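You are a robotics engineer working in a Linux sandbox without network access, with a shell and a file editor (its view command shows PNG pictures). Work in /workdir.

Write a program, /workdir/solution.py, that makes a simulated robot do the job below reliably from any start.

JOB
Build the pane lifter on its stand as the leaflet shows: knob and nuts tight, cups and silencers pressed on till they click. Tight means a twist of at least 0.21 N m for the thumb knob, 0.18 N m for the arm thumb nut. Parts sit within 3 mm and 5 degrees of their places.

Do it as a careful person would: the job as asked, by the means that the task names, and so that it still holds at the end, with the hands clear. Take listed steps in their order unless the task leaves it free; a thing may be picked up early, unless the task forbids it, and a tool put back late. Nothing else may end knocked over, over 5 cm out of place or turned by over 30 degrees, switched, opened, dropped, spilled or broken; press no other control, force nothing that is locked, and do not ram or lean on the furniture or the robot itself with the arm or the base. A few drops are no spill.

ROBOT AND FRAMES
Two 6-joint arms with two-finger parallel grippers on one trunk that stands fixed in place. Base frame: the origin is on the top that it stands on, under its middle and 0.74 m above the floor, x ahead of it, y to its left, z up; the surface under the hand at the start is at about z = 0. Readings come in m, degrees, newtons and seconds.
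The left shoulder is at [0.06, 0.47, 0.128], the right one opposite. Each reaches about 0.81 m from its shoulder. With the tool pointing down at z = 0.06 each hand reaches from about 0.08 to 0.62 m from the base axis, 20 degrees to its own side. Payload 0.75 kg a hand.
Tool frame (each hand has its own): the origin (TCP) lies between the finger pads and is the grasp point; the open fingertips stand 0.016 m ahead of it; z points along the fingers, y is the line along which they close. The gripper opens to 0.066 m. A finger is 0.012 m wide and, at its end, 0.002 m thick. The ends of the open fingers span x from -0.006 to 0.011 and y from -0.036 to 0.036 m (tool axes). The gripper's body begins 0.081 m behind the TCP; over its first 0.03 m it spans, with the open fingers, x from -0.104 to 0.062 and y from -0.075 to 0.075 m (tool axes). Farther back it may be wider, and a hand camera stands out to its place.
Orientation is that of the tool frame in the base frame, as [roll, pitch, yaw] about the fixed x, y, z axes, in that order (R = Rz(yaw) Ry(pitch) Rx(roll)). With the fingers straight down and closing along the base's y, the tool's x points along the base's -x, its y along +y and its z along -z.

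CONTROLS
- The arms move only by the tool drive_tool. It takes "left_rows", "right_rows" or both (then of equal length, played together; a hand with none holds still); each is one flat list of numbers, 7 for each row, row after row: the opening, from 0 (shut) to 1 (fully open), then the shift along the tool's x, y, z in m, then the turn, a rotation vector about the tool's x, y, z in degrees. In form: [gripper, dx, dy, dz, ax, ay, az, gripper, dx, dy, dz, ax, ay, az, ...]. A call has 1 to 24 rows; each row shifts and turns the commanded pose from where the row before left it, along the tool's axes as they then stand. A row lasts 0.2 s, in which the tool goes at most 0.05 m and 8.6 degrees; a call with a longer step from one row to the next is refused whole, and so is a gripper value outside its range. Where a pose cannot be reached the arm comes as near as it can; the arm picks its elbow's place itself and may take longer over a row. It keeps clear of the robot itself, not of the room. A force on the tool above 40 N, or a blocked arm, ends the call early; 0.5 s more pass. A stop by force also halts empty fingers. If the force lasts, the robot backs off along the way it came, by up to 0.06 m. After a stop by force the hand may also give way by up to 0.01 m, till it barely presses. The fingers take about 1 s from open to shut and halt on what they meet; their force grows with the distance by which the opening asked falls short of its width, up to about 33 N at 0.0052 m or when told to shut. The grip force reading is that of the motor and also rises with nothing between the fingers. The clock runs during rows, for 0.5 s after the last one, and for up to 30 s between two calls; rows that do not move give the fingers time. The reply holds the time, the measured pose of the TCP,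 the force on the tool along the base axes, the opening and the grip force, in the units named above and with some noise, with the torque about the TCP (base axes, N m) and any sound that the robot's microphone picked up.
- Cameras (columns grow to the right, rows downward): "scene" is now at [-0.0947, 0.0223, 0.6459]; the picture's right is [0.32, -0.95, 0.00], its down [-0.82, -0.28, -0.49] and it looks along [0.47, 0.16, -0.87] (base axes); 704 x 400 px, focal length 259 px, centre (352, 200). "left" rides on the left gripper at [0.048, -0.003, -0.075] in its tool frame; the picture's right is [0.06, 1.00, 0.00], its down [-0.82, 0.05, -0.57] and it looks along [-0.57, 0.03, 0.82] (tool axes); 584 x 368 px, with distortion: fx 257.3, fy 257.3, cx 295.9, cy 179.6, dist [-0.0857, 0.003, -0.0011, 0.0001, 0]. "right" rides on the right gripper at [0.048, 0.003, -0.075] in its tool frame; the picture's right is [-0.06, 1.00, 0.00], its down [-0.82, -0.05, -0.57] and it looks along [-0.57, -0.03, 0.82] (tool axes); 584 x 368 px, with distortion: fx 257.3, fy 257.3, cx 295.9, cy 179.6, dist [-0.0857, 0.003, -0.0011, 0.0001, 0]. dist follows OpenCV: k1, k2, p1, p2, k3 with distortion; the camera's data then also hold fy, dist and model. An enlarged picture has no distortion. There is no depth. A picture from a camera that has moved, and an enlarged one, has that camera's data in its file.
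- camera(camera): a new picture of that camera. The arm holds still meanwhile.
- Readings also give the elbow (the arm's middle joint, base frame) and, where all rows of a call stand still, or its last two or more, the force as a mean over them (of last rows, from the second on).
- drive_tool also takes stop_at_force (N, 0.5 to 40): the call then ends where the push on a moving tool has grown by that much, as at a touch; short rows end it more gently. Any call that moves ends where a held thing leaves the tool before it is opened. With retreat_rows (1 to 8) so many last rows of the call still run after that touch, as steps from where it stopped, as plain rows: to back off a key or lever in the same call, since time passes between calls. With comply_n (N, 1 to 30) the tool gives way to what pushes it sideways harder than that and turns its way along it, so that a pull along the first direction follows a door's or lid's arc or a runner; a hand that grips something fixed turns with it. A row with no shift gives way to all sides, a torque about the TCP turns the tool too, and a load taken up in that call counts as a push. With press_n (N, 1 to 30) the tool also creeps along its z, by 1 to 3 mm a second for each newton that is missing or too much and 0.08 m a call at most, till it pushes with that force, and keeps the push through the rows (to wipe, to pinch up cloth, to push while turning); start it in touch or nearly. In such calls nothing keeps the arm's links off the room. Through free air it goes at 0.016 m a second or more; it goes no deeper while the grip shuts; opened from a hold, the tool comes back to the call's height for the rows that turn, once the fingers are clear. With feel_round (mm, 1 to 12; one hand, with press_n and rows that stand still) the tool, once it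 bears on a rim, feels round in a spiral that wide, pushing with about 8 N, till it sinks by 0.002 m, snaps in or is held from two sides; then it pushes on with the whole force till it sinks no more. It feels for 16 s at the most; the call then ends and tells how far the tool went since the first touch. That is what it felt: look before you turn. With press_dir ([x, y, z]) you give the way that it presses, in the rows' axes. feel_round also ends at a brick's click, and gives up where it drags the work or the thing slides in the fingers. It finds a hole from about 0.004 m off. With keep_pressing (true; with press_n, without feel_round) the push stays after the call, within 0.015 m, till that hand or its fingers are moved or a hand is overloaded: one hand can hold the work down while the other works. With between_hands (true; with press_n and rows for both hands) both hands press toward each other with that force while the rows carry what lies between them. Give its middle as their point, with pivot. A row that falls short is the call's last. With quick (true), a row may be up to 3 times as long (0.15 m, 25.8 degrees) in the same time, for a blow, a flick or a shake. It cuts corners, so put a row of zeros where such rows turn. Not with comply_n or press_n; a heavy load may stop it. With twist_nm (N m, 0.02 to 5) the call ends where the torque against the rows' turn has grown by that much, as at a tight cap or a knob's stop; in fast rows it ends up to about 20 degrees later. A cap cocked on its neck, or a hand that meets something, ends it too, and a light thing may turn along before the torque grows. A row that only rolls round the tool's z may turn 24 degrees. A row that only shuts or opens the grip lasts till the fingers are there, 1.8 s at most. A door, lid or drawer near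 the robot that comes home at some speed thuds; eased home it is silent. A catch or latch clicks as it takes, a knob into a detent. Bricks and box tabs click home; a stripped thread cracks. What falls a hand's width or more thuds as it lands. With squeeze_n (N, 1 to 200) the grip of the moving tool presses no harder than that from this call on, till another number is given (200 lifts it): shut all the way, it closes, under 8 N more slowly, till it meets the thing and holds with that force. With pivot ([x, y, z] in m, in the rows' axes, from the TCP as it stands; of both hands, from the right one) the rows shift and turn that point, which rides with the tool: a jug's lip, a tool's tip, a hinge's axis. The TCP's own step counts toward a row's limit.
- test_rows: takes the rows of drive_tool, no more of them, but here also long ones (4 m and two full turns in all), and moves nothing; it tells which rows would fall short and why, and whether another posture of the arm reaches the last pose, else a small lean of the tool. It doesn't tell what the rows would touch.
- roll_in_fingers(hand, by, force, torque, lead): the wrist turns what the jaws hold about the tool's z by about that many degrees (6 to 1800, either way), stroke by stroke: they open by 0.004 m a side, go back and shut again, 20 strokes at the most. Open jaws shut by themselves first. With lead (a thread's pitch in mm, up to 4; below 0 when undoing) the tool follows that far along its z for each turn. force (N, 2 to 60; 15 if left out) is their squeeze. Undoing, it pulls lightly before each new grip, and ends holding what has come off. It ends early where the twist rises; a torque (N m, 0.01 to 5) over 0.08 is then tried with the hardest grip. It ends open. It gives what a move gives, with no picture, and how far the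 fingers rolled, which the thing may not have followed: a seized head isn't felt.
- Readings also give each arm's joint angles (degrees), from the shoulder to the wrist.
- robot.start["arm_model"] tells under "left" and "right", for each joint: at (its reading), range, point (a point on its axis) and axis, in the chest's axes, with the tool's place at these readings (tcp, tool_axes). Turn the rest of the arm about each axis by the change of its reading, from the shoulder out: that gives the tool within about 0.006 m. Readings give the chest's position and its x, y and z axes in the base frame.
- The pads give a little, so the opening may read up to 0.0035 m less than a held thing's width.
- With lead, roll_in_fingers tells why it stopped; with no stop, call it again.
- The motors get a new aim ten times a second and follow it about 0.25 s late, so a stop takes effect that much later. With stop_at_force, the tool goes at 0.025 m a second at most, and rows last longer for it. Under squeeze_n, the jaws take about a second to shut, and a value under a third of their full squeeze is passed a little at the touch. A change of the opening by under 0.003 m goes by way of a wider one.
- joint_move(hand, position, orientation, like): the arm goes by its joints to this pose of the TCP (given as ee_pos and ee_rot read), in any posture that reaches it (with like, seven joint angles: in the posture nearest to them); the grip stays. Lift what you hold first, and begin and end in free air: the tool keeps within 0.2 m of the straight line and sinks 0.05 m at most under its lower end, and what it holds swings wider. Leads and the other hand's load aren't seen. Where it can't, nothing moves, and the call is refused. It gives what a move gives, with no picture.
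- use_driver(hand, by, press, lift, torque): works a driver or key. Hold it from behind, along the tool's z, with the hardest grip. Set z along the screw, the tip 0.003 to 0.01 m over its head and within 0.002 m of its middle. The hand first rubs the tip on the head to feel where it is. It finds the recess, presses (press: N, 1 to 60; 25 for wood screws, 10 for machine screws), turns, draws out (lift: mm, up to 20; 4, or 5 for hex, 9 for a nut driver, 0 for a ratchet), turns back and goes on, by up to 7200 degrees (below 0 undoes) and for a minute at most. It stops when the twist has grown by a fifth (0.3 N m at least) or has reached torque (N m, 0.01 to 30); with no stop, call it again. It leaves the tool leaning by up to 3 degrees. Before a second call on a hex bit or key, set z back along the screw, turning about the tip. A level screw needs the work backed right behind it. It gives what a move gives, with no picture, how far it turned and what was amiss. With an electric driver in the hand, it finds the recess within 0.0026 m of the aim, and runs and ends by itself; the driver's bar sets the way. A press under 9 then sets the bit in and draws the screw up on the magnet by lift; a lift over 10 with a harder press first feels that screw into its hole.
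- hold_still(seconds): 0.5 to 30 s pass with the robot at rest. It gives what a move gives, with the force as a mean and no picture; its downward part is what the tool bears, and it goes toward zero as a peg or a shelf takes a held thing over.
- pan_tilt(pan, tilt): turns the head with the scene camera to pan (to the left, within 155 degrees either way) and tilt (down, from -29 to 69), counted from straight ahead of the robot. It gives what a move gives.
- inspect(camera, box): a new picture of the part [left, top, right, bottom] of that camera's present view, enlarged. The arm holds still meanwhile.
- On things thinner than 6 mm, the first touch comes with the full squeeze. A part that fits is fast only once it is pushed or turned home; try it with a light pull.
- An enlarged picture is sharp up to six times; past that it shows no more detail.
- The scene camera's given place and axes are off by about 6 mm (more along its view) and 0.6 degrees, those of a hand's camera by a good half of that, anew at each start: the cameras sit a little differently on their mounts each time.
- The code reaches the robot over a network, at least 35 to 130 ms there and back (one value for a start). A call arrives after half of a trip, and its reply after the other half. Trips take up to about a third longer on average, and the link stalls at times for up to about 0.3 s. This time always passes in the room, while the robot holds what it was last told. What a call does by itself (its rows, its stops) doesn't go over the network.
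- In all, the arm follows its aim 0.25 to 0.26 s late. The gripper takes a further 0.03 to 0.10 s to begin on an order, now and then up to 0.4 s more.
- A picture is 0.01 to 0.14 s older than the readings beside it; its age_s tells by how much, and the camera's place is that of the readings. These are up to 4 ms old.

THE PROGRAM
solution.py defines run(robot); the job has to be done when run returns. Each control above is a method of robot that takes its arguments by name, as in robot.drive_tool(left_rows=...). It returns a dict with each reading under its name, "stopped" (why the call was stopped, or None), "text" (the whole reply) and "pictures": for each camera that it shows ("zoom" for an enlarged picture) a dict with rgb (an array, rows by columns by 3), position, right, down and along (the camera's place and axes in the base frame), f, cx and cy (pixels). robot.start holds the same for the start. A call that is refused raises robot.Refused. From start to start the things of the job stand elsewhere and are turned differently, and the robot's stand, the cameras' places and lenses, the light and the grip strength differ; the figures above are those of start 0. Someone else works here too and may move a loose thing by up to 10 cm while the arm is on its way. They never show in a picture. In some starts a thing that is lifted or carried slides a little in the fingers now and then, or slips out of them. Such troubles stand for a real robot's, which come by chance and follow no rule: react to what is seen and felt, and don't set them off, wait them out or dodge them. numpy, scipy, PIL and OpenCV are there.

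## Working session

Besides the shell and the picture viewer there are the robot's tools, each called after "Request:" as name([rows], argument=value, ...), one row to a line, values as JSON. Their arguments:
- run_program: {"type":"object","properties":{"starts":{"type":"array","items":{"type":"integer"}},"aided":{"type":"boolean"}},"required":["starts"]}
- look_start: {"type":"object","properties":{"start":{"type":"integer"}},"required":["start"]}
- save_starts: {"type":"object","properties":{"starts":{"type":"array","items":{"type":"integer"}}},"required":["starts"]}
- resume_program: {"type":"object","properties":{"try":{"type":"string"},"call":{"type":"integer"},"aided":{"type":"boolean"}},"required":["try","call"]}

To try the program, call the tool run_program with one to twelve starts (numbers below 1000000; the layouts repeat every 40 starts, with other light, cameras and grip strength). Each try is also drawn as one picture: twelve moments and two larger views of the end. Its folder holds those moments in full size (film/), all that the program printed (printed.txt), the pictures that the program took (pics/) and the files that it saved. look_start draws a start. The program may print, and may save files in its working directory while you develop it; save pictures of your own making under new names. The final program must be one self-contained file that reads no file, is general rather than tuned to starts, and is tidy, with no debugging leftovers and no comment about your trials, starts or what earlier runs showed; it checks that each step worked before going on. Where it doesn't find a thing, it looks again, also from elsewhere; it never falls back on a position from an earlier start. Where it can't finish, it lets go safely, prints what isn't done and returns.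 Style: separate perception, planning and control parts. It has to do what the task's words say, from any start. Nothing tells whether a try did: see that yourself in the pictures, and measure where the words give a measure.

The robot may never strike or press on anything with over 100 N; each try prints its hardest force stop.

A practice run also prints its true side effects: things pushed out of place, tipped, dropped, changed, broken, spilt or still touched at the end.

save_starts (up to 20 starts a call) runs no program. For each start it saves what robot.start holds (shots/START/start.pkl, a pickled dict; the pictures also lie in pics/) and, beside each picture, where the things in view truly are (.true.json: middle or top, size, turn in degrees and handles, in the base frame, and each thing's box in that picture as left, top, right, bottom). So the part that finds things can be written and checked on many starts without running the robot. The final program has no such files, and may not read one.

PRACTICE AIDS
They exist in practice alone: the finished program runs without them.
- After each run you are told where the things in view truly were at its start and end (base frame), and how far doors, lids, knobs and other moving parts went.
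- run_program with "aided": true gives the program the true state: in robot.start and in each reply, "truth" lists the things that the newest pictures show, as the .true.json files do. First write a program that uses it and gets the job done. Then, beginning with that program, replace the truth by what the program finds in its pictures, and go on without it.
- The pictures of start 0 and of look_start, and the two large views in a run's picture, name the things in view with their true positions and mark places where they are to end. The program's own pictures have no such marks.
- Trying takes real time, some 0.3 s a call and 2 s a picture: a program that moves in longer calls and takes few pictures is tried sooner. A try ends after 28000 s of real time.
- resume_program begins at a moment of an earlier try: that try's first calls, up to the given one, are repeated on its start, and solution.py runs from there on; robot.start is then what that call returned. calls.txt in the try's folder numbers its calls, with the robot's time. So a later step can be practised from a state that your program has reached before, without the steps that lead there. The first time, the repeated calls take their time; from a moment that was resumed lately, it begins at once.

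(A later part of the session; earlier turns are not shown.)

```bash
cd /workdir; cat parts/f_control.py
```

```text
# ======================================================================================
# Control
# ======================================================================================

class Setback(Exception):
    """A step did not go as planned and has to be tried anew."""


class Link:
    """The way to the robot. Every reply brings what is known of the arms up to date."""

    def __init__(self, robot, world):
        self.robot, self.world = robot, world
        self.has_clicked = False     # whether a part was heard to snap on, and has not popped off since

    def call(self, control, **arguments):
        try:
            reply = getattr(self.robot, control)(**arguments)
        except self.robot.Refused as refusal:
            raise Setback(f"{control} was refused: {refusal}") from refusal
        for sound in re.findall("snap|click|pop", str(reply.get("heard"))):
            self.has_clicked = sound != "pop"
        return reply

    def move(self, control, **arguments):
        reply = self.call(control, **arguments)
        for arm in self.world.arms.values():
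            arm.take(reply)
        return reply

    def picture(self, camera, box=None):
        if box is None:
            return View(self.call("camera", camera=camera)["pictures"][camera])
        return View(self.call("inspect", camera=camera, box=[int(edge) for edge in box])["pictures"]["zoom"])


class Hand:
    """Moves one arm. Its joints sag and stick, so each is aimed past its goal by what it will stay behind."""

    SAG = np.radians([0, -0.162, -0.137, 0, -0.3, 0])              # per N m of weight
    PLAY = np.radians([0.15, 0.15, 0.22, 0.1, 0.13, 0.17])
    PLAY_PER_LOAD = np.radians([0, 0.095, 0.055, 0, 0.05, 0])
    ROLL_STIFFNESS = 0.15 / DEGREE                                 # N m per radian that the roll joint stays behind
    STRIDE, SWING, SPIN = 40 * MM, 8 * DEGREE, 23 * DEGREE         # the most that one row shifts, turns and rolls

    def __init__(self, link, arm):
        self.link, self.arm, self.linkage = link, arm, arm.linkage
        self.aim = arm.readings.copy()
        self.aim_is_known = False
        self.opening = min(arm.width, FULL_OPENING)

    def lead(self, joints, ways):
        """The aim that brings the joints there, each coming the given way (from -1 to 1; 0 leaves it at ease)."""
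        carried = self.arm.held.kind.weight if self.arm.held else 0
        load = self.linkage.weight(joints) + self.linkage.pushing(joints, carried)
        return joints + self.SAG * load + ways * (self.PLAY + self.PLAY_PER_LOAD * np.abs(load))

    def checked(self, reply):
        if reply["stopped"]:
            self.aim, self.aim_is_known = self.arm.readings.copy(), False
            raise Setback(f"the {self.arm.side} arm was stopped: {reply['stopped']}")

    def set_aim(self, aim):
        pose = self.linkage.forward(aim)
        reply = self.link.move("joint_move", hand=self.arm.side, position=pose[:3, 3].tolist(),
                               orientation=Rotation.from_matrix(pose[:3, :3]).as_euler("xyz", degrees=True).tolist(),
                               like=self.linkage.to_readings(aim))
        self.aim, self.aim_is_known = aim, True
        self.checked(reply)

    def relax(self, push=0.0):
        """Aims at where the arm stands, so that it presses on nothing, or else down with so many newtons."""
        self.set_aim(self.lead(self.arm.readings, 0) - self.SAG * self.linkage.pushing(self.arm.readings, push))

    def drive(self, steps, **options):
        rows = [[self.opening / FULL_OPENING, *step[:3], *np.degrees(step[3:])] for step in steps]
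        for first in range(0, len(rows), 24):
            numbers = np.ravel(rows[first:first + 24]).tolist()
            self.checked(self.link.move("drive_tool", **{self.arm.side + "_rows": numbers}, **options))

    def set_opening(self, opening):
        self.opening = min(opening, FULL_OPENING)
        self.drive([np.zeros(6)])

    def follow(self, route):
        """Goes along a route of joint angles, a list of legs, and halts briefly between the legs."""
        if not self.aim_is_known:
            self.relax()
        if not self.linkage.allows(self.aim, 2 * DEGREE):            # rows cannot lead a joint off its end
            self.set_aim(self.lead(route[0][0], 0))
        steps, joints, pose = [], self.arm.readings, self.linkage.forward(self.aim)
        aim, ways = self.aim, np.zeros(6)
        for leg in route:
            for goal in leg:
                ways = np.clip(ways + (goal - joints) / (0.3 * DEGREE), -1, 1)
                joints, aim = goal, self.lead(goal, ways)
                end = self.linkage.forward(aim)
                step = difference(pose, end)
                count = math.ceil(max(np.linalg.norm(step[:3]) / self.STRIDE, np.linalg.norm(step[3:]) / self.SWING))
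                for left in range(count, 0, -1):
                    steps.append(difference(pose, end) / left)
                    pose = pose @ nudge(steps[-1])
            steps.append(np.zeros(6))
        self.drive(steps[:-1])
        self.aim = aim
        if np.abs(self.arm.readings - joints).max() > 5 * DEGREE:
            self.aim, self.aim_is_known = self.arm.readings.copy(), False
            raise Setback(f"the {self.arm.side} arm fell short of its route")

    def step(self, tool, push=0.0):
        """One short move toward a pose of the fingers, pushing down with so many newtons. Returns what is left."""
        goal = self.arm.joints_for(tool)
        if not self.linkage.allows(goal):
            raise Setback(f"the {self.arm.side} arm cannot reach its goal")
        change, at_ease = goal - self.arm.readings, self.lead(goal, 0)
        resting = np.clip((self.aim + change - at_ease) / (self.lead(goal, 1) - at_ease), -0.6, 0.6)
        aim = self.lead(goal, np.where(np.abs(change) > 0.03 * DEGREE, np.sign(change), resting))
        self.set_aim(aim - self.SAG * self.linkage.pushing(goal, push))
        return tool[:3, 3] - self.arm.tool()[:3, 3]

    def reach(self, tool, aside=0.5 * MM, height=1.2 * MM, tries=4):
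        """Brings the fingers to a pose nearby."""
        for _ in range(tries):
            left = self.step(tool)
            if np.hypot(*left[:2]) < aside and abs(left[2]) < height:
                break

    def rub(self, radius):
        """Swings the hand about the wrist, so that the fingertips go round a spiral and come back to its middle."""
        wrist = frame(-UP * self.linkage.hand)
        poses = [np.eye(4)]
        for index, size in enumerate(np.r_[np.linspace(0.3, 1, 21), 0.6, 0.3, 0]):
            swing = size * radius / self.linkage.hand * about_z(index * 50 * DEGREE)[:, 0]
            poses.append(wrist @ frame(axes=turn(swing + UP * size * math.sin(index / 1.7) * DEGREE)) @ inverse(wrist))
        self.drive([difference(start, end) for start, end in zip(poses, poses[1:])])

    def roll(self, angle, twist=None):
        """Turns the last joint alone to an angle. Returns False where a twist (N m) ended that early."""
        if not self.aim_is_known:
            self.relax()
        change = angle - self.aim[5]
        count = max(math.ceil(abs(change) / self.SPIN), 1)
        try:
            self.drive([np.r_[np.zeros(5), change / count]] * count, **({"twist_nm": twist} if twist else {}))
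        except Setback as setback:
            if twist and "torque" in str(setback):
                return False
            raise
        self.aim = np.r_[self.aim[:5], angle]
        return True

    def twist(self):
        """The torque with which the last joint turns what the fingers hold."""
        return (self.aim[5] - self.arm.readings[5] - self.PLAY[5]) * self.ROLL_STIFFNESS
```

```bash
cd /workdir; cat parts/e_plan.py
```

```text
# ======================================================================================
# Planning
# ======================================================================================

@dataclass(eq=False)
class Place:
    """Where a part belongs. Heights are counted up from its seat."""

    name: str
    kind: Kind
    base: "Place"                    # what bears the pegs or the port that it goes on
    local: np.ndarray
    entries: tuple = ()              # the heights at which it meets them
    thread: float = 0.0              # the height at which its thread begins
    twist: float = 0.0               # N m that make it tight
    clicks: bool = False
    body: Body = None                # the part that has been put there
    is_done: bool = False

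    def seat(self):
        return self.base.pose() @ self.local

    def pose(self):
        return self.body.pose() if self.body else self.seat()

    def misfit(self, body):
        """How far a body lies beside the seat and above it, and by what angle it is turned from it."""
        pose = inverse(self.seat()) @ body.pose()
        angle = max(tilt(pose), 0 if self.kind.is_round else abs(wrap(heading(pose), math.pi)))
        return np.hypot(*pose[:2, 3]), pose[2, 3], angle

    def is_filled(self):
        aside, height, angle = self.misfit(self.body)
        return aside < 2.5 * MM and abs(height) < 2.2 * MM and angle < 4.5 * DEGREE


def leaflet_order():
    """The stand, and the places in the order of the leaflet's steps."""
    def place(name, kind, base, x, z, *entries, **traits):
        local = flat(x * MM, 0, z * MM, 0 if kind.is_round else math.pi / 2)
        return Place(name, kind, base, local, tuple(entry * MM for entry in entries), **traits)

    sides = {"left": 1, "right": -1}
    stand = Place("stand", STAND, None, np.eye(4))
    beam = place("main beam", BEAM, stand, 0, 50, 45.5, 17)
    ejector = place("ejector", EJECTOR, stand, 0, 62, 33.5, 5)
    knob = place("thumb knob", KNOB, stand, 0, 84, 11.5, thread=8 * MM, twist=0.21)
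    arms = [place(f"{side} cross arm", CROSS_ARM, beam, way * STUD, 12, 24, 4) for side, way in sides.items()]
    nuts = [place(f"{side} thumb nut", NUT, beam, way * STUD, 24, 11.4, thread=5.5 * MM, twist=0.18)
            for side, way in sides.items()]
    silencers = [place(f"{side} silencer", SILENCER, ejector, way * PORT, 12.8, 9.2, clicks=True)
                 for side, way in sides.items()]
    posts = [(f"{end} {side}", arm, x) for side, arm in zip(sides, arms) for end, x in (("far", -POST), ("near", POST))]
    sleeves = [place(f"{name} sleeve", SLEEVE, arm, x, 15.7, 34.3) for name, arm, x in posts]
    cups = [place(f"{name} cup", CUP, arm, x, 40, 10, clicks=True) for name, arm, x in posts]
    return stand, [beam, ejector, knob, *arms, *nuts, *silencers, *sleeves, *cups]


def in_fingers(grip, pose):
    """A part's pose in the tool frame once the fingers have centred and squared it."""
    pose = pose @ grip.pose
    axes = about_y(math.atan2(pose[0, 2], pose[2, 2])) @ about_z(math.pi * (pose[1, 1] < 0))
    return frame(pose[:3, 3] * (1, 0, 1), axes) @ inverse(grip.pose)


def gripping(kind, grip, pose, yaw, lean):
    """The tool's pose at a part, with the fingertips clear of what the part lies on."""
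    axes = downward(yaw, lean)
    tool = frame(apply(pose, grip.point) - axes @ (grip.pad, 0, FINGERTIP - grip.bite), axes)
    tips = apply(tool, [(-4 * MM, 0, FINGERTIP), (11 * MM, 0, FINGERTIP)])
    return shifted(tool, UP * max(apply(pose, kind.shape.corners)[:, 2].min() + 2.5 * MM - tips[:, 2].min(), 0))


def cheapest(candidates, price):
    """Of candidates (least cost, choice), the (cost, choice) that is cheapest with its further price added."""
    best = (math.inf, None)
    for least, choice in sorted(candidates, key=lambda candidate: candidate[0]):
        if least >= best[0] - 0.03:
            break
        cost = least + price(choice)
        if cost < best[0]:
            best = (cost, choice)
    return best


class Space:
    """Points on everything that stands in the way."""

    FAR, LINK_RADIUS = 30 * MM, 40 * MM
    SHY = 26 * MM                    # the robot keeps the gripper's body so far from itself

    def __init__(self, world, without=None, planned=()):
        things = [(body.kind, body.pose()) for body in world.bodies if body is not without and body.state != "held"]
        things += [(place.kind, place.seat()) for place in planned if place.body is None]
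        self.points = np.vstack([apply(pose, kind.skin) for kind, pose in things])
        self.high = self.points[self.points[:, 2] > 70 * MM]
        self.apart = self.points         # without what the part that is to be lifted already leans on
        if without:
            self.apart = self.points[without.kind.shape.gaps(apply(inverse(without.pose()), self.points)) > 7 * MM]
        self.robot = np.vstack([apply(body.pose(), body.kind.skin) for body in world.things(state="robot")])

    def around(self, shape, pose):
        return shape.distance(apply(inverse(pose), self.points), self.FAR)

    def clearance(self, arm, joints, tool, opening, load=None):
        """The room around the hand and the forearm, and around a load given as (kind, pose in the tool frame)."""
        shoulder, _, elbow, wrist = arm.linkage.chain(joints)[1][:4]
        room = min(self.around(finger_shape(opening), tool), self.around(GRIPPER_BODY, tool),
                   apply(tool, GRIPPER_BODY.corners)[:, 2].min())
        room = min(room, GRIPPER_BODY.distance(apply(inverse(tool), self.robot), self.FAR + self.SHY) - self.SHY,
                   np.hypot(*(wrist - shoulder)[:2]) - 0.135)
        along = np.clip((self.high - wrist) @ (elbow - wrist) / arm.linkage.fore ** 2, 0, 0.8)
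        gaps = np.linalg.norm(self.high - wrist - along[:, None] * (elbow - wrist), axis=1)
        room = min(room, gaps.min() - self.LINK_RADIUS)
        if load:
            shape, pose = load[0].shape, tool @ load[1]
            upper_arm = apply(inverse(pose), np.linspace(shoulder, elbow, 12))
            room = min(room, shape.distance(apply(inverse(pose), self.apart), self.FAR),
                       shape.distance(upper_arm, 0.1) - self.LINK_RADIUS)
        return room


@dataclass
class Grasp:
    arm: Arm
    body: Body
    local: np.ndarray                # the tool's pose in the body's frame
    way: np.ndarray                  # the direction from which the hand comes


@dataclass
class Delivery:
    """Where a held part goes: into its place, spun about its axis, or else onto the table."""

    pose: np.ndarray
    place: Place = None
    spin: np.ndarray = None
    rest: str = "upright"
    spills: bool = False             # whether it has yet to fall into that rest
    offset: tuple = (0.0, 0.0)       # by so much it is aimed beside the place

    def goal(self, height):
        return shifted(self.place.seat() @ self.spin if self.place else self.pose, (*self.offset, height))


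class Planner:
    """Chooses arms, grasps, places on the table and routes. Costs are in units of about one handover."""

    LEANS = np.radians([0, 15, -15, 30, -30, 45, -45])
    TURNS = np.radians(np.arange(0, 360, 15))
    HOVER = 45 * MM                  # the hand looks from so far above its goal
    SKIM = 7 * MM                    # a part is drawn out from under another so high above the table
    STROKE = 158 * DEGREE            # screwing turns the last joint from minus this to this
    RANKS = {"upright": 0, "lying": 4, "edge": 4.5, "inverted": 8}      # the cost of standing a part up from each rest

    def __init__(self, world, places):
        self.world, self.places = world, places
        self.takers = {}             # place: what mounting its part costs at best, and with which arm
        self.failures = {}           # body: the tool axes with which grasping it has failed

    def joints(self, arm, tool, reserve=0.0):
        """The joint angles for a pose, or None unless they keep clear of the arm's limits."""
        joints = arm.joints_for(tool)
        if not arm.linkage.allows(joints, (3 + 3 * reserve) * DEGREE) or joints[4] < (12 + 8 * reserve) * DEGREE:
            return None
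        return joints if joints[2] - arm.linkage.crank > (21 + 3 * reserve) * DEGREE else None

    def eased(self, arm, tool, most=12, reserve=0.0):
        """The pose, leaned about the fingertips by as few degrees as bring it within reach; else None."""
        tip = apply(tool, UP * FINGERTIP)
        axis = unit(np.cross(tip - arm.linkage.shoulder, UP))
        way = 1 if arm.linkage.stretch(tool) > 0.95 else -1 if tool[2, 2] > -0.9 else 0
        for lean in way * np.arange(0, most + 0.1, 0.5) if way else (0,):
            pose = turned(tool, turn(axis * lean * DEGREE), tip)
            if arm.linkage.stretch(pose) < 1.01 and self.joints(arm, pose, reserve) is not None:
                return pose
        return None

    def near(self, arm, tool):
        """The pose, eased where it has to be."""
        pose = self.eased(arm, tool)
        return tool if pose is None else pose

    def carrying(self, arm, pose):
        """The tool's pose that puts the held part at a pose."""
        tool = self.near(arm, pose @ inverse(arm.held.local))
        return shifted(tool, (pose - tool @ arm.held.local)[:3, 3])

    def strain(self, arm, tool, care=1.0):
        """What a pose costs by its lean and, as far as care is needed, by the arm's stretch and the camera's slant."""
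        lean = math.acos(max(min(-tool[2, 2], 1), -1)) / DEGREE
        slant = math.acos(max(min(-tool[2, :3] @ arm.mount[:3, 2], 1), -1)) / DEGREE
        stretch = arm.linkage.stretch(tool)
        if lean > 56 or stretch > 1.03:
            return math.inf
        imprecision = 0.4 * (max(slant - 40, 0) / 25) ** 2 + (max(stretch - 0.93, 0) / 0.075) ** 2
        return 0.3 * (lean / 30) ** 2 + care * imprecision

    def crowding(self, arm, space, tools, opening, load, reserve):
        """What it costs to pass through poses by how tight they are. The load counts from the second on."""
        room = math.inf
        for index, tool in enumerate(tools):
            if tool is None:
                return math.inf
            room = min(room, space.clearance(arm, arm.joints_for(tool), tool, opening, load if index else None))
            if room < (1 + reserve) * MM:
                return math.inf
        return 1.2 * max(1 - room / (12 * MM), 0) ** 2

    def column(self, arm, tool, rises, reserve, way=UP, give=0):
        """Poses above one another. The lowest may be eased by `give` degrees, the higher ones by more."""
        return (self.eased(arm, shifted(tool, way * rise), give + rise / (6 * MM), reserve) for rise in rises)

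    # Taking a part ---------------------------------------------------------------------

    def grasps(self, body, slide):
        """All poses of the tool in which the fingers close level across the body, so far from its middle."""
        kind, pose = body.kind, body.pose() @ flat(slide, 0)
        if kind.is_round and abs(pose[2, 2]) > math.cos(25 * DEGREE):
            yaws = [yaw for yaw in self.TURNS if abs(about_z(yaw)[:, 1] @ pose[:3, 2]) < 0.1]
        else:
            along = pose[:3, 2 if kind.is_round or body.rest == "edge" else 0]
            yaws = math.atan2(along[1], along[0]) + np.array([0, math.pi])
        return [gripping(kind, body.grip, pose, yaw, lean) for yaw in yaws for lean in self.LEANS]

    def take(self, body, onward, planned=(), reserve=1):
        """The cheapest (cost, Grasp) for a body, given what it costs to go on with it: onward(arm, body, held)."""
        space, candidates = Space(self.world, body, planned), []
        slides = [0] if reserve == 1 or body.kind.is_round else [0, -25 * MM, 25 * MM]
        for slide, tool in ((slide, tool) for slide in slides for tool in self.grasps(body, slide)):
            local = inverse(body.pose()) @ tool
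            held = in_fingers(body.grip, inverse(local))
            repeats = sum(np.trace(axes.T @ tool[:3, :3]) > 2.75 for axes in self.failures.get(body, []))
            for arm in self.world.arms.values():
                cost = self.strain(arm, tool) + 0.7 * (repeats + (slide != 0))
                if cost < math.inf:
                    candidates.append((cost + onward(arm, body, held), Grasp(arm, body, local, UP)))
                    if tool[2, 2] > -0.9:
                        slanted = unit(UP / 4 - tool[:3, 2])
                        candidates.append((candidates[-1][0] + 0.5, Grasp(arm, body, local, slanted)))

        return cheapest(candidates, lambda grasp: self.tightness(grasp, space, reserve)[0])

    def tightness(self, grasp, space, reserve):
        """What a grasp costs by how little room there is on the way down and up, and the sidestep that it needs."""
        arm, body, held = grasp.arm, grasp.body, inverse(grasp.local)
        if GRIPPER_BODY.distance(apply(held, body.kind.skin), Space.FAR) < 6 * MM:
            return math.inf, None
        tool, rises = body.pose() @ grasp.local, (0, 0.012, 0.028, self.HOVER, 0.07)
        is_on_pegs = apply(body.pose(), body.kind.shape.corners)[:, 2].min() > 40 * MM

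        def price(offset, heights, way, load=None if is_on_pegs else (body.kind, held)):
            tools = self.column(arm, shifted(tool, offset), heights, reserve, way, 1 - reserve)
            return self.crowding(arm, space, tools, body.grip.opening, load, reserve)

        def sidestep_price(step):
            across = price(UP * self.SKIM, np.linspace(0, np.linalg.norm(step), 5), unit(step))
            return across if across == math.inf else max(across, price(UP * self.SKIM + step, rises, UP))

        straight = price(0, rises, grasp.way)
        if straight < math.inf or reserve == 1:
            return straight, None
        steps = [length * about_z(yaw)[:, 0] for length in (30 * MM, 60 * MM) for yaw in self.TURNS[::3]]
        down = price(0, rises, grasp.way, load=None)
        return cheapest([(down + 15 * np.linalg.norm(step), step) for step in steps], sidestep_price)

    def way_out(self, grasp):
        """The offsets by which to lift a part, clear of what hangs over it and of the arms' bases; None if none do."""
        cost, sidestep = self.tightness(grasp, Space(self.world, grasp.body), reserve=0)
        if cost == math.inf:
            return None
        if sidestep is not None:
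            return [UP * self.SKIM, UP * self.SKIM + sidestep, UP * self.HOVER + sidestep]
        skin = apply(grasp.body.pose(), grasp.body.kind.skin)
        outward = np.vstack([skin - base.pose()[:3, 3] for base in self.world.things(ARM_BASE)]) * (1, 1, 0)
        nearest = min(outward, key=np.linalg.norm)
        return [self.HOVER * (grasp.way + 0.35 * unit(nearest) * (np.linalg.norm(nearest) < 0.122))]

    def fetch(self, place, bodies, aside=False):
        """The best Grasp of one of the bodies for a place, or to set one aside; None if there is none."""
        known = {}

        def onward(arm, body, held):
            key = (arm, body.rest, *np.round(12 * held[:3, 2]))
            if key not in known:
                known[key] = self.deliver(arm, place, body.grip, held, aside, reserve=1)[0]
            return known[key]

        def preference(cost, grasp):
            spans = [np.linalg.norm(grasp.body.middle() - arm.linkage.shoulder) for arm in self.world.arms.values()]
            return cost - 0.2 * max(spans) + 2 * max(1.25 - grasp.body.score, 0)

        for reserve in (1, 0.3):
            options = [option for option in (self.take(body, onward, reserve=reserve) for body in bodies) if option[1]]
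            if options:
                return min(options, key=lambda option: preference(*option))[1]
        return None

    def is_in_the_way(self, body):
        """Whether the parts mounted before it would leave the hand too little room to take a body."""
        last = max(index for index, place in enumerate(self.places) if place.kind is body.kind)
        gaps = [cKDTree(apply(place.seat(), place.kind.skin)).query(apply(body.pose(), body.kind.skin))[0].min()
                for place in self.places[:last] if place.body is None]
        if not 8 * MM < min(gaps, default=1) < 0.13:
            return min(gaps, default=1) <= 8 * MM
        later = self.take(body, lambda *_: 0, self.places[:last])[0]
        return later > 0.7 and later >= self.take(body, lambda *_: 0)[0] + 0.3

    def neighbours(self, bodies):
        """The other loose parts that lie close to these, the closest first."""
        skins = cKDTree(np.vstack([apply(body.pose(), body.kind.skin) for body in bodies]))
        gaps = {other: skins.query(apply(other.pose(), other.kind.skin))[0].min()
                for other in self.world.things(state="loose") if other not in bodies}
        return sorted((other for other in gaps if gaps[other] < 70 * MM), key=gaps.get)

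    # Bringing it somewhere -------------------------------------------------------------

    def deliver(self, arm, place, grip, held, aside=False, reserve=0):
        """The cheapest (cost, Delivery) for a part that the arm holds so."""
        if aside:
            return self.setting_down(arm, place.kind, grip, held, None, reserve)
        direct = self.mounting(arm, place, held, reserve)
        if direct[0] < 1:
            return direct
        further, taker = self.taker(place)
        cost, delivery = self.setting_down(arm, place.kind, grip, held, taker, reserve)
        return (cost + further, delivery) if cost + further + 0.3 * (1 - reserve) < direct[0] else direct

    def mounting(self, arm, place, held, reserve):
        space, seat, candidates = Space(self.world), place.seat(), []
        if -held[2, 2] < math.cos((10 if place.twist else 38 if place.clicks else 56) * DEGREE):
            return math.inf, None
        out = seat[:3, 3] - arm.linkage.shoulder
        for angle in self.TURNS if place.kind.is_round else (0, math.pi):
            spin = flat(0, 0, 0, angle)
            tool = seat @ spin @ inverse(held)
            cost = self.strain(arm, shifted(tool, UP * place.entries[0]), care=2)
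            if place.twist:          # the first stroke should be a whole one
                roll = wrap(math.atan2(out[1], out[0]) + math.pi - heading(tool))
                cost += max(abs(roll + self.STROKE) - 10 * DEGREE, 0) / (60 * DEGREE)
            else:                    # the camera should see what bears the part
                cost += 0.08 * (1 - tool[:2, 0] @ unit(place.base.pose()[:2, 3] - seat[:2, 3]))
            candidates.append((cost, Delivery(seat @ spin, place, spin)))

        def price(delivery):
            rises = (0, place.entries[0] / 2, place.entries[0], place.entries[0] + 0.03)
            tools = list(self.column(arm, delivery.pose @ inverse(held), rises, reserve, give=5 - reserve))
            if any(tool is None for tool in tools):
                return math.inf
            bent = np.linalg.norm(difference(delivery.pose @ inverse(held), tools[2])[3:]) / DEGREE
            if bent > (6 if place.twist else 1.6) - reserve:
                return math.inf
            return 0.1 * bent + self.crowding(arm, space, tools, place.kind.grip().opening, None, reserve) / 3

        return cheapest(candidates, price)

    def peeking(self, arm, delivery, height):
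        """The tool's pose above a place, drawn back till the camera sees past a round part to what it goes on."""
        tool, body, space = self.carrying(arm, delivery.goal(height)), arm.held, Space(self.world)
        back = -15 * MM * unit(tool[:3, 0] * (1, 1, 0))
        for _ in range(4 * body.kind.is_round):
            to_part = inverse(tool @ body.local)
            eye, peg = (to_part @ tool @ arm.mount)[:3, 3], (to_part @ delivery.goal(delivery.place.entries[0]))[:3, 3]
            further = self.eased(arm, shifted(tool, back))
            if not body.kind.shape.hides(eye, peg[None], 6 * MM)[0] or further is None:
                break
            if space.clearance(arm, arm.joints_for(further), further, body.grip.opening) < 12 * MM:
                break
            tool = further
        return tool

    def screwing(self, arm, place, yaw, height=0.0):
        """The tool's pose at a part that is on its thread, or so high above it."""
        pose = shifted(place.seat(), UP * (place.thread / 3 + height))
        return self.near(arm, gripping(place.kind, place.kind.grip(), pose, yaw, 0))

    def taker(self, place):
        """What it costs at best to mount a part, and the arm that can do so."""
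        if place not in self.takers:
            grip = place.kind.grip()
            tools = [gripping(place.kind, grip, np.eye(4), 0, lean) for lean in self.LEANS[:5]]
            holds = [in_fingers(grip, inverse(tool)) for tool in tools]
            self.takers[place] = min(((min(self.mounting(arm, place, held, 1)[0] for held in holds), arm)
                                      for arm in self.world.arms.values()), key=lambda option: option[0])
        return self.takers[place]

    def free_spots(self, arm, kind, taker, space):
        """Spots on the table with their costs and distances from the arm's shoulder, the cheapest first."""
        spots = np.mgrid[0.08:0.52:0.02, -0.4:0.41:0.02].reshape(2, -1).T
        room = cKDTree(space.points[:, :2]).query(spots)[0] - kind.span / 2
        own, other = (np.linalg.norm(spots - one.linkage.shoulder[:2], axis=1) for one in (arm, taker or arm))
        costs = np.maximum(1 - room / 0.06, 0) ** 2 + 0.3 * own + 10 * np.maximum(other - 0.52, 0)
        costs += 10 * np.maximum(0.28 - np.minimum(own, other), 0)
        return [(spots[index], costs[index], own[index]) for index in np.argsort(costs)
                if room[index] > 0.02 and other[index] < 0.66]

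    def setting_down(self, arm, kind, grip, held, taker, reserve):
        """The cheapest way onto the table, as upright as can be: for an arm that takes it again, or else aside."""
        space = Space(self.world, planned=() if taker else self.places)
        spots, candidates = self.free_spots(arm, kind, taker, space), []
        ways = [(*way, False) for way in kind.rests.items()] + ([(*grip.spill, True)] if grip.spill else [])
        ways += [(rest, pose @ flat(0, 0, 0, math.pi), spills) for rest, pose, spills in ways[1:]]
        for rest, resting, spills in ways:
            tool = resting @ inverse(held)
            if tool[2, 2] > -math.cos(56 * DEGREE) or (abs(tool[2, 1]) > 0.2 and not spills):
                continue
            reach = 0.57 + arm.linkage.hand * np.hypot(*tool[:2, 2])
            for spot, cost, _ in [entry for entry in spots if entry[2] < reach][:30]:
                for yaw in self.TURNS[::2]:
                    pose = flat(*spot, 0, yaw) @ resting
                    strain = self.strain(arm, pose @ inverse(held), care=0.2)
                    candidates.append((1 + self.RANKS[rest] + cost + strain, Delivery(pose, rest=rest, spills=spills)))

        def price(delivery):
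            tools = self.column(arm, delivery.pose @ inverse(held), (0, 0, 0.02, self.HOVER), reserve)
            cost = self.crowding(arm, space, tools, grip.opening, (kind, held), reserve)
            if cost < math.inf and not reserve and delivery.rest in {"lying", "edge"} - set(kind.grips):
                cost += min(1.5, self.righting(taker or arm, kind, delivery.pose, space),
                            self.righting(arm, kind, delivery.pose, space) + 0.7)
            return cost

        return cheapest(candidates, price)

    def righting(self, arm, kind, pose, space):
        """What it costs to take a part that lies so from the side of its top, as the hand must to stand it up."""
        yaw, grip = math.atan2(pose[1, 2], pose[0, 2]), kind.grip()
        tools = [gripping(kind, grip, pose, yaw + spin, lean * DEGREE) for spin, lean in ((0, -45), (math.pi, 45))]
        columns = [self.column(arm, tool, (0, 0.07), 1.5) for tool in tools]
        return min(self.crowding(arm, space, column, grip.opening, None, 1) for column in columns)

    # Moving through free air -----------------------------------------------------------

    def at_radius(self, arm, tool, least, most):
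        """The pose shifted toward or away from the arm's shoulder till it lies within these distances of it."""
        out = (tool[:3, 3] - arm.linkage.shoulder) * (1, 1, 0)
        return shifted(tool, unit(out) * np.clip(np.linalg.norm(out), least, most) - out)

    def within_reach(self, arm, tool):
        """The joint angles for a pose, or for the nearest that the arm reaches on the way to an easy one."""
        nearer = self.at_radius(arm, tool, 0.36, 0.36)
        upright = frame(nearer[:3, 3], turn(np.cross(tool[:3, 2], -UP)) @ tool[:3, :3])
        for easy in (nearer, upright):
            step = difference(tool, easy)
            for share in np.linspace(0, 1, int(np.linalg.norm(step * (1, 1, 1, 0.2, 0.2, 0.2)) / 0.005) + 1):
                pose = self.eased(arm, tool @ nudge(step * share))
                if pose is not None:
                    return arm.joints_for(pose)
        return None

    def line(self, arm, start, end):
        """Joint angles along the straight line between two poses."""
        step = difference(start, end)
        count = math.ceil(max(np.linalg.norm(step[:3]) / 0.02, np.linalg.norm(step[3:]) / (7 * DEGREE), 1e-6))
        return [self.within_reach(arm, start @ nudge(step * (index + 1) / count)) for index in range(count)]

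    def route(self, arm, goal):
        """The legs of the lowest clear route to a pose: up, across and down. None if there is none."""
        space, start = Space(self.world), arm.tool()
        load = arm.held and (arm.held.kind, arm.held.local)
        lowest = max(start[2, 3], goal[2, 3]) if np.linalg.norm(start[:3, 3] - goal[:3, 3]) < 0.15 else 0.08
        heights = [lowest] + [height for height in (0.12, 0.16, 0.19, 0.22, 0.26, 0.31) if height > lowest]
        best, opening = (3 * MM, None), round(arm.width, 3)
        at_start = space.clearance(arm, arm.readings, start, opening, load)
        for height in heights:
            for radii in ((0, 1), (0.3, 0.46), (0.34, 0.36)):
                tops = [shifted(pose, UP * max(height - pose[2, 3], 0)) for pose in (start, goal)]
                across = self.crossing(arm, tops, radii, height)
                if across is None:
                    continue
                room = math.inf
                for index, joints in list(enumerate(across))[::-1]:
                    here = space.clearance(arm, joints, arm.tool(joints), opening, load)
                    if index > 2 or here < at_start - 3 * MM:        # a tight spot may be left
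                        room = min(room, here)
                    if room <= best[0]:
                        break
                legs = [self.line(arm, start, tops[0]), across, self.line(arm, tops[1], goal)]
                if room > best[0] and all(joints is not None for leg in legs for joints in leg):
                    best = (room, [leg for leg in legs if len(leg) > 1 or leg is legs[2]])
                if best[0] > 18 * MM:
                    return best[1]
        return best[1]

    def crossing(self, arm, ends, radii, height):
        """Joint angles from one pose to the other, by the joints, no lower than a height and between two radii."""
        stations = [ends[0], *(self.at_radius(arm, end, *radii) for end in ends), ends[1]]
        stations = [self.within_reach(arm, station) for station in stations]
        if any(station is None for station in stations):
            return None
        path = stations[:1]
        for start, end in zip(stations, stations[1:]):
            change = difference(arm.tool(start), arm.tool(end))
            count = math.ceil(max(np.linalg.norm(change[:3]) / 0.033, np.abs(end - start).max() / (7 * DEGREE)))
            for share in (np.arange(count) + 1) / max(count, 1):
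                tool = arm.tool(start + share * (end - start))
                path.append(self.within_reach(arm, shifted(tool, UP * max(height - tool[2, 3], 0))))
        return None if any(joints is None for joints in path) else path

    def parking(self, arm):
        return frame(arm.linkage.shoulder * (1, 1, 0) + (0.26, 0, 0.3), downward(0))

    def viewpoint(self, arm, point, roll, distance=0.23):
        """A pose with a clear view of a point, the hand rolled by an angle from its usual stance, or None."""
        out = point - arm.linkage.shoulder
        space = Space(self.world)
        for lean in np.radians([0, 20] if np.hypot(*out[:2]) < 0.45 else [20, 0]):
            axes = downward(math.atan2(out[1], out[0]), lean) @ about_z(roll)
            ahead = arm.mount[:3, 3] + (-distance / 3, 0, distance)
            joints = self.within_reach(arm, frame(point - axes @ ahead, axes))
            if joints is not None and space.clearance(arm, joints, arm.tool(joints), FULL_OPENING) > 25 * MM:
                return arm.tool(joints)
        return None
```

```bash
cd /workdir; sed -n 1,300p parts/g_job.py
```

```text
# ======================================================================================
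# The job
# ======================================================================================

class Unfinished(Exception):
    """The job cannot be brought to its end."""


class Scout:
    """Moves the arms through free air and takes the pictures that the world model needs."""

    TABLE = np.array([(0, 0.45, 0), (0, -0.45, 0), (0.3, 0.68, 0), (0.3, -0.68, 0), (0.72, 0.6, 0), (0.72, -0.6, 0)])

    def __init__(self, robot, world, planner):
        self.world, self.planner, self.link = world, planner, Link(robot, world)
        self.hands = {arm: Hand(self.link, arm) for arm in world.arms.values()}
        self.parked = set()

    def travel(self, arm, goal):
        route = self.planner.route(arm, goal)
        if route is None:
            raise Setback(f"the {arm.side} arm has no clear route")
        self.parked.discard(arm)
        self.hands[arm].follow(route)

    def park(self, but=None):
        for arm in self.hands:
            if arm is not but and arm not in self.parked:
                self.travel(arm, self.planner.parking(arm))
                self.parked.add(arm)

    def go(self, arm, goal):
        """Takes one arm to a pose, with the other out of its way."""
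        self.park(but=arm)
        self.travel(arm, goal)

    def look(self, arm, around=False):
        """Takes a picture with the hand's camera and returns the known things in it; `around` also seeks new ones."""
        view = self.link.picture(arm.side)
        found = self.world.observe(view, arm)
        if around:
            self.world.discover(view, arm)
        return found

    def visit(self, arm, point, roll=0.0, distance=0.23):
        """Looks at a point from above, if the arm can get there."""
        goal = self.planner.viewpoint(arm, point, roll * DEGREE, distance)
        if goal is None:
            return {}
        try:
            self.hands[arm].opening = FULL_OPENING
            self.go(arm, goal)
        except Setback as setback:
            print(f"No view from there: {setback}")
            return {}
        return self.look(arm, around=True)

    def nearest_arm(self, point):
        return min(self.hands, key=lambda arm: np.linalg.norm(point - arm.linkage.shoulder))

    def scan(self, pan=0, tilt=58):
        """Looks over the table with the scene camera, at the whole and then at enlarged tiles."""
        self.park()
        self.link.move("pan_tilt", pan=pan, tilt=tilt)
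        whole = self.link.picture("scene")
        self.world.observe(whole)
        for kinds in ([LEAFLET], [STAND], [BEAM, EJECTOR, CROSS_ARM]):
            self.world.discover(whole, kinds=kinds)
        corners = whole.project(apply(inverse(whole.given_pose), self.TABLE))
        size, low, high = whole.size / 3, np.maximum(corners.min(0), 0), np.minimum(corners.max(0), whole.size)
        counts = np.ceil((high - low - size) / (size - 0.13 * whole.focal)).astype(int) + 1
        across, down = map(np.linspace, low + size / 2, high - size / 2, counts)

        def middles():
            yield from ((x, y) for y in down for x in across)
            for body in self.world.things(state="loose"):
                if not body.kind.is_round and (body.score < Finder.SURE or body.rest != "upright"):
                    yield whole.project(apply(inverse(whole.given_pose), body.middle()))

        for middle in middles():
            tile = self.enlarged("scene", whole, middle)
            self.world.observe(tile)
            self.world.discover(tile)

    def enlarged(self, camera, whole, middle):
        """A picture of what a view shows around a pixel, three times as large."""
        size = whole.size / 3
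        corner = np.clip(middle - size / 2, 0, whole.size - size)
        return self.link.picture(camera, np.r_[corner, corner + size])

    def read_label(self, body):
        """Sees by its lettering which way up a part lies, from as many sides as that takes."""
        arm = self.nearest_arm(body.middle())
        for roll in (0, 90, -90, 45, -45, 160):
            if body in self.world.bodies and body in self.visit(arm, body.middle(), roll, 0.17):
                whole = self.link.picture(arm.side)
                pose = inverse(arm.camera.pose()) @ body.pose()
                tile = self.enlarged(arm.side, whole, whole.project(apply(pose, body.kind.middle)))
                upright, inverted = tile.lettering(body.kind, inverse(tile.given_pose) @ whole.given_pose @ pose)
                if max(upright, inverted) > max(0.45, min(upright, inverted) + 0.15):
                    if inverted > upright:
                        self.world.turn_over(body)
                    body.detail = tile.focal / np.linalg.norm(pose[:3, 3])
                    return
        print(f"The label of the {body.kind.name} could not be read")

    def calibrate(self, stand):
        """Learns each arm's errors from views of the stand and the table in several postures."""
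        for arm in sorted(self.hands, key=lambda arm: arm.linkage.shoulder[1]):
            side = np.sign(arm.linkage.shoulder[1])
            for roll in (0, 90 * side, -90 * side):
                self.visit(arm, stand.middle(), roll)
            self.visit(arm, np.array([0.2, 0.24 * side, 0]), -150 * side)
            self.visit(arm, np.array([0.4, 0.36 * side, 0]))
        self.world.settle()

    def search(self, is_found):
        """Looks in ever more ways until the test holds."""
        stands = [stand.pose() for stand in self.world.things(STAND)]
        points = [apply(pose, (x, y, 0)) for pose in stands for x in (0.09, -0.09) for y in (0.09, -0.09)]
        points += [np.array([x, y, 0]) for y in (-0.5, -0.25, 0, 0.25, 0.5) for x in (0.15, 0.35, 0.55)]
        looks = [partial(self.scan, 0, 58), partial(self.scan, 30, 50), partial(self.scan, -30, 50)]
        looks += [partial(self.visit, self.nearest_arm(point), point, roll) for roll in (0, 160) for point in points]
        for look in looks:
            if is_found():
                return True
            try:
                look()
            except Setback as setback:
                print(f"A look was given up: {setback}")
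        return is_found()

    def seek(self, lost):
        """Looks for parts that have been lost: first where they last were, then over the whole table."""
        for point in [body.middle() * (1, 1, 0) for body in lost]:
            self.visit(self.nearest_arm(point), point, 0, 0.27)
        self.scan()
        self.search(self.world.is_complete)


class Job:
    """Fills the places in the leaflet's order, and tries each step anew after a setback."""

    ACTIONS = 30                     # the most picks, deliveries and repairs for one place
    OFFSETS = np.array([(0, 0), (0, 0), (9, 0), (-4.5, 8), (-4.5, -8), (-14, 0), (7, 12), (7, -12)]) * 0.1 * MM
    GRIPPED = ((0.8, 0.3, 0.8), (0.8, 1, 0.4))                          # how far things may move, in mm and degrees
    NUDGED = (np.array([0.3, 0.3, 0.1]), np.array([0.15, 0.15, 0.3]))
    SEATED = (np.array([1, 1, 1.2]), np.array([1, 1, 1.5]))

    def __init__(self, robot):
        self.world = World(robot.start)
        self.stand, self.places = leaflet_order()
        self.planner = Planner(self.world, self.places)
        self.scout = Scout(robot, self.world, self.planner)
        self.hands, self.link = self.scout.hands, self.scout.link
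        self.deliveries = 0          # how often the held part has been brought somewhere in vain
        self.cleared = set()         # the parts that have been checked for lying in the lifter's way

    def work(self):
        if not self.scout.search(lambda: self.world.things(STAND)):
            raise Unfinished("the stand was not found")
        self.stand.body = self.world.things(STAND)[0]
        self.scout.calibrate(self.stand.body)
        self.scout.search(self.world.is_complete)
        for place in self.places:
            self.fill(place)

    def finish(self):
        """Sets down whatever is held, takes the hands away and tells what is not done."""
        for arm in self.hands:
            for _ in range(3):
                if arm.held:
                    self.attempt(self.bring, arm, True)
        for _ in range(3):
            self.attempt(self.scout.park)
        missing = [place.name for place in self.places if not place.is_done]
        print("Not done: " + ", ".join(missing) if missing else "The pane lifter is built.")

    def first_place(self, kind):
        return min((place for place in self.places if place.kind is kind), key=lambda place: place.is_done)

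    def holder(self):
        return next((arm for arm in self.hands if arm.held), None)

    def clear_site(self):
        """Sets aside the parts that the growing lifter would cover, also those that have fallen there meanwhile."""
        for _ in range(12):
            fresh = [body for body in self.world.things(state="loose") if body not in self.cleared]
            body = next(filter(self.planner.is_in_the_way, fresh), None)
            self.cleared.update(fresh[:fresh.index(body) + 1] if body else fresh)
            if body is None:
                return
            self.set_aside(body)

    def set_aside(self, body):
        """Moves a loose part to a free spot. False if it could not be taken."""
        for _ in range(3):
            if self.holder() is None and body in self.world.bodies:
                self.attempt(self.fetch, self.first_place(body.kind), [body], True)
        was_taken = self.holder() is not None
        for _ in range(3):
            if self.holder():
                self.attempt(self.bring, self.holder(), True)
        return was_taken

    def fill(self, place):
        for _ in range(self.ACTIONS):
            if self.holder() is None:
                self.clear_site()
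            arm = self.holder()
            if arm is not None:
                self.attempt(self.bring, arm, arm.held.kind is not place.kind or self.deliveries >= 2)
            elif place.body:
                self.attempt(self.mend, place)
            elif self.scout.search(lambda: self.world.things(place.kind, "loose")):
                self.attempt(self.fetch, place, self.world.things(place.kind, "loose"))
            else:
                raise Unfinished(f"no part was found for the {place.name}")
            if place.is_done:
                return
        raise Unfinished(f"the {place.name} would not go on")

    # Setbacks --------------------------------------------------------------------------

    def attempt(self, action, *arguments):
        known = list(self.world.bodies)
        try:
            action(*arguments)
        except Setback as setback:
            print(f"Setback: {setback}")
            try:
                for arm in self.hands:
                    if arm not in self.scout.parked:
                        self.back_off(arm)
                if len(self.world.bodies) < len(known):
                    self.scout.seek([body for body in known if body not in self.world.bodies])
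            except Setback as further:
                print(f"Setback while backing off: {further}")

    def back_off(self, arm):
        """Notes what a hand has lost, opens it if it is empty and lifts it clear."""
        hand = self.hands[arm]
        hand.relax()
        if arm.held and not self.still_holds(arm):
            self.world.forget(arm.held)
        if arm.held is None and hand.opening == 0:
            hand.set_opening(arm.width + FINGER_GAP)
        if arm.tool()[2, 3] < 0.16:
            self.withdraw(arm, UP * max(0.11 - arm.tool()[2, 3], self.planner.HOVER))
        self.scout.look(arm, around=True)

    def mend(self, place):
        """Looks anew at a part that was left unfinished at its place; screws it on, accepts it or takes it off."""
        body, arm = place.body, self.planner.taker(place)[1]
        for spread, roll in ((1, 0), (2, 90), (4, -90)):
            self.world.move(body, place.base.body, place.local, "mounted", spread ** 2 * scatter(*self.SEATED))
            self.world.estimate.loosen(body, scatter(UP * place.thread / MM, 0))
            if body in self.scout.visit(arm, body.middle(), roll, 0.17):
                break
        else:
            place.body = None
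            self.world.forget(body)
            raise Setback(f"the {place.name} is not at its place")
        aside, height, _ = place.misfit(body)
        if place.twist and aside < 3 * MM and height < place.thread + 2 * MM:
            self.resume_screwing(arm, place)
        elif self.link.has_clicked if place.clicks else place.is_filled():
            place.is_done = True
        else:
            place.body = None
            self.world.move(body, None, body.pose(), "loose", scatter(1, 1))
            self.fetch(place, [body])

    # Small moves -----------------------------------------------------------------------

    def withdraw(self, arm, *offsets):
        """Takes a hand away in straight lines, by way of offsets from where it stands."""
        poses = [shifted(arm.tool(), offset) for offset in (0, *offsets)]
        legs = [self.planner.line(arm, start, end) for start, end in zip(poses, poses[1:])]
        if any(joints is None for leg in legs for joints in leg):
            raise Setback(f"the {arm.side} arm cannot rise")
        self.hands[arm].follow(legs)

    def aim(self, arm, delivery, height):
        return self.planner.carrying(arm, delivery.goal(height))

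    def lower(self, arm, delivery, start, end, gently):
        """Lowers the held part from one height to another or till it rests, in short steps down to `gently`."""
        hand, goal, lag = self.hands[arm], start, 0.0
        while goal > end and lag < 2.5 * MM and not self.link.has_clicked:
            goal = max(goal - (2 * MM if goal > gently or goal < end + 5 * MM else 4 * MM), end)
            lag = -hand.step(self.aim(arm, delivery, goal))[2]
            if lag > 2.5 * MM and goal > end and not self.link.has_clicked:
                lag = -hand.step(self.aim(arm, delivery, goal), push=3)[2]

    def let_go(self, arm, opening, push=0.0):
        self.hands[arm].relax(push)
        self.hands[arm].set_opening(opening)

    def still_holds(self, arm):
```

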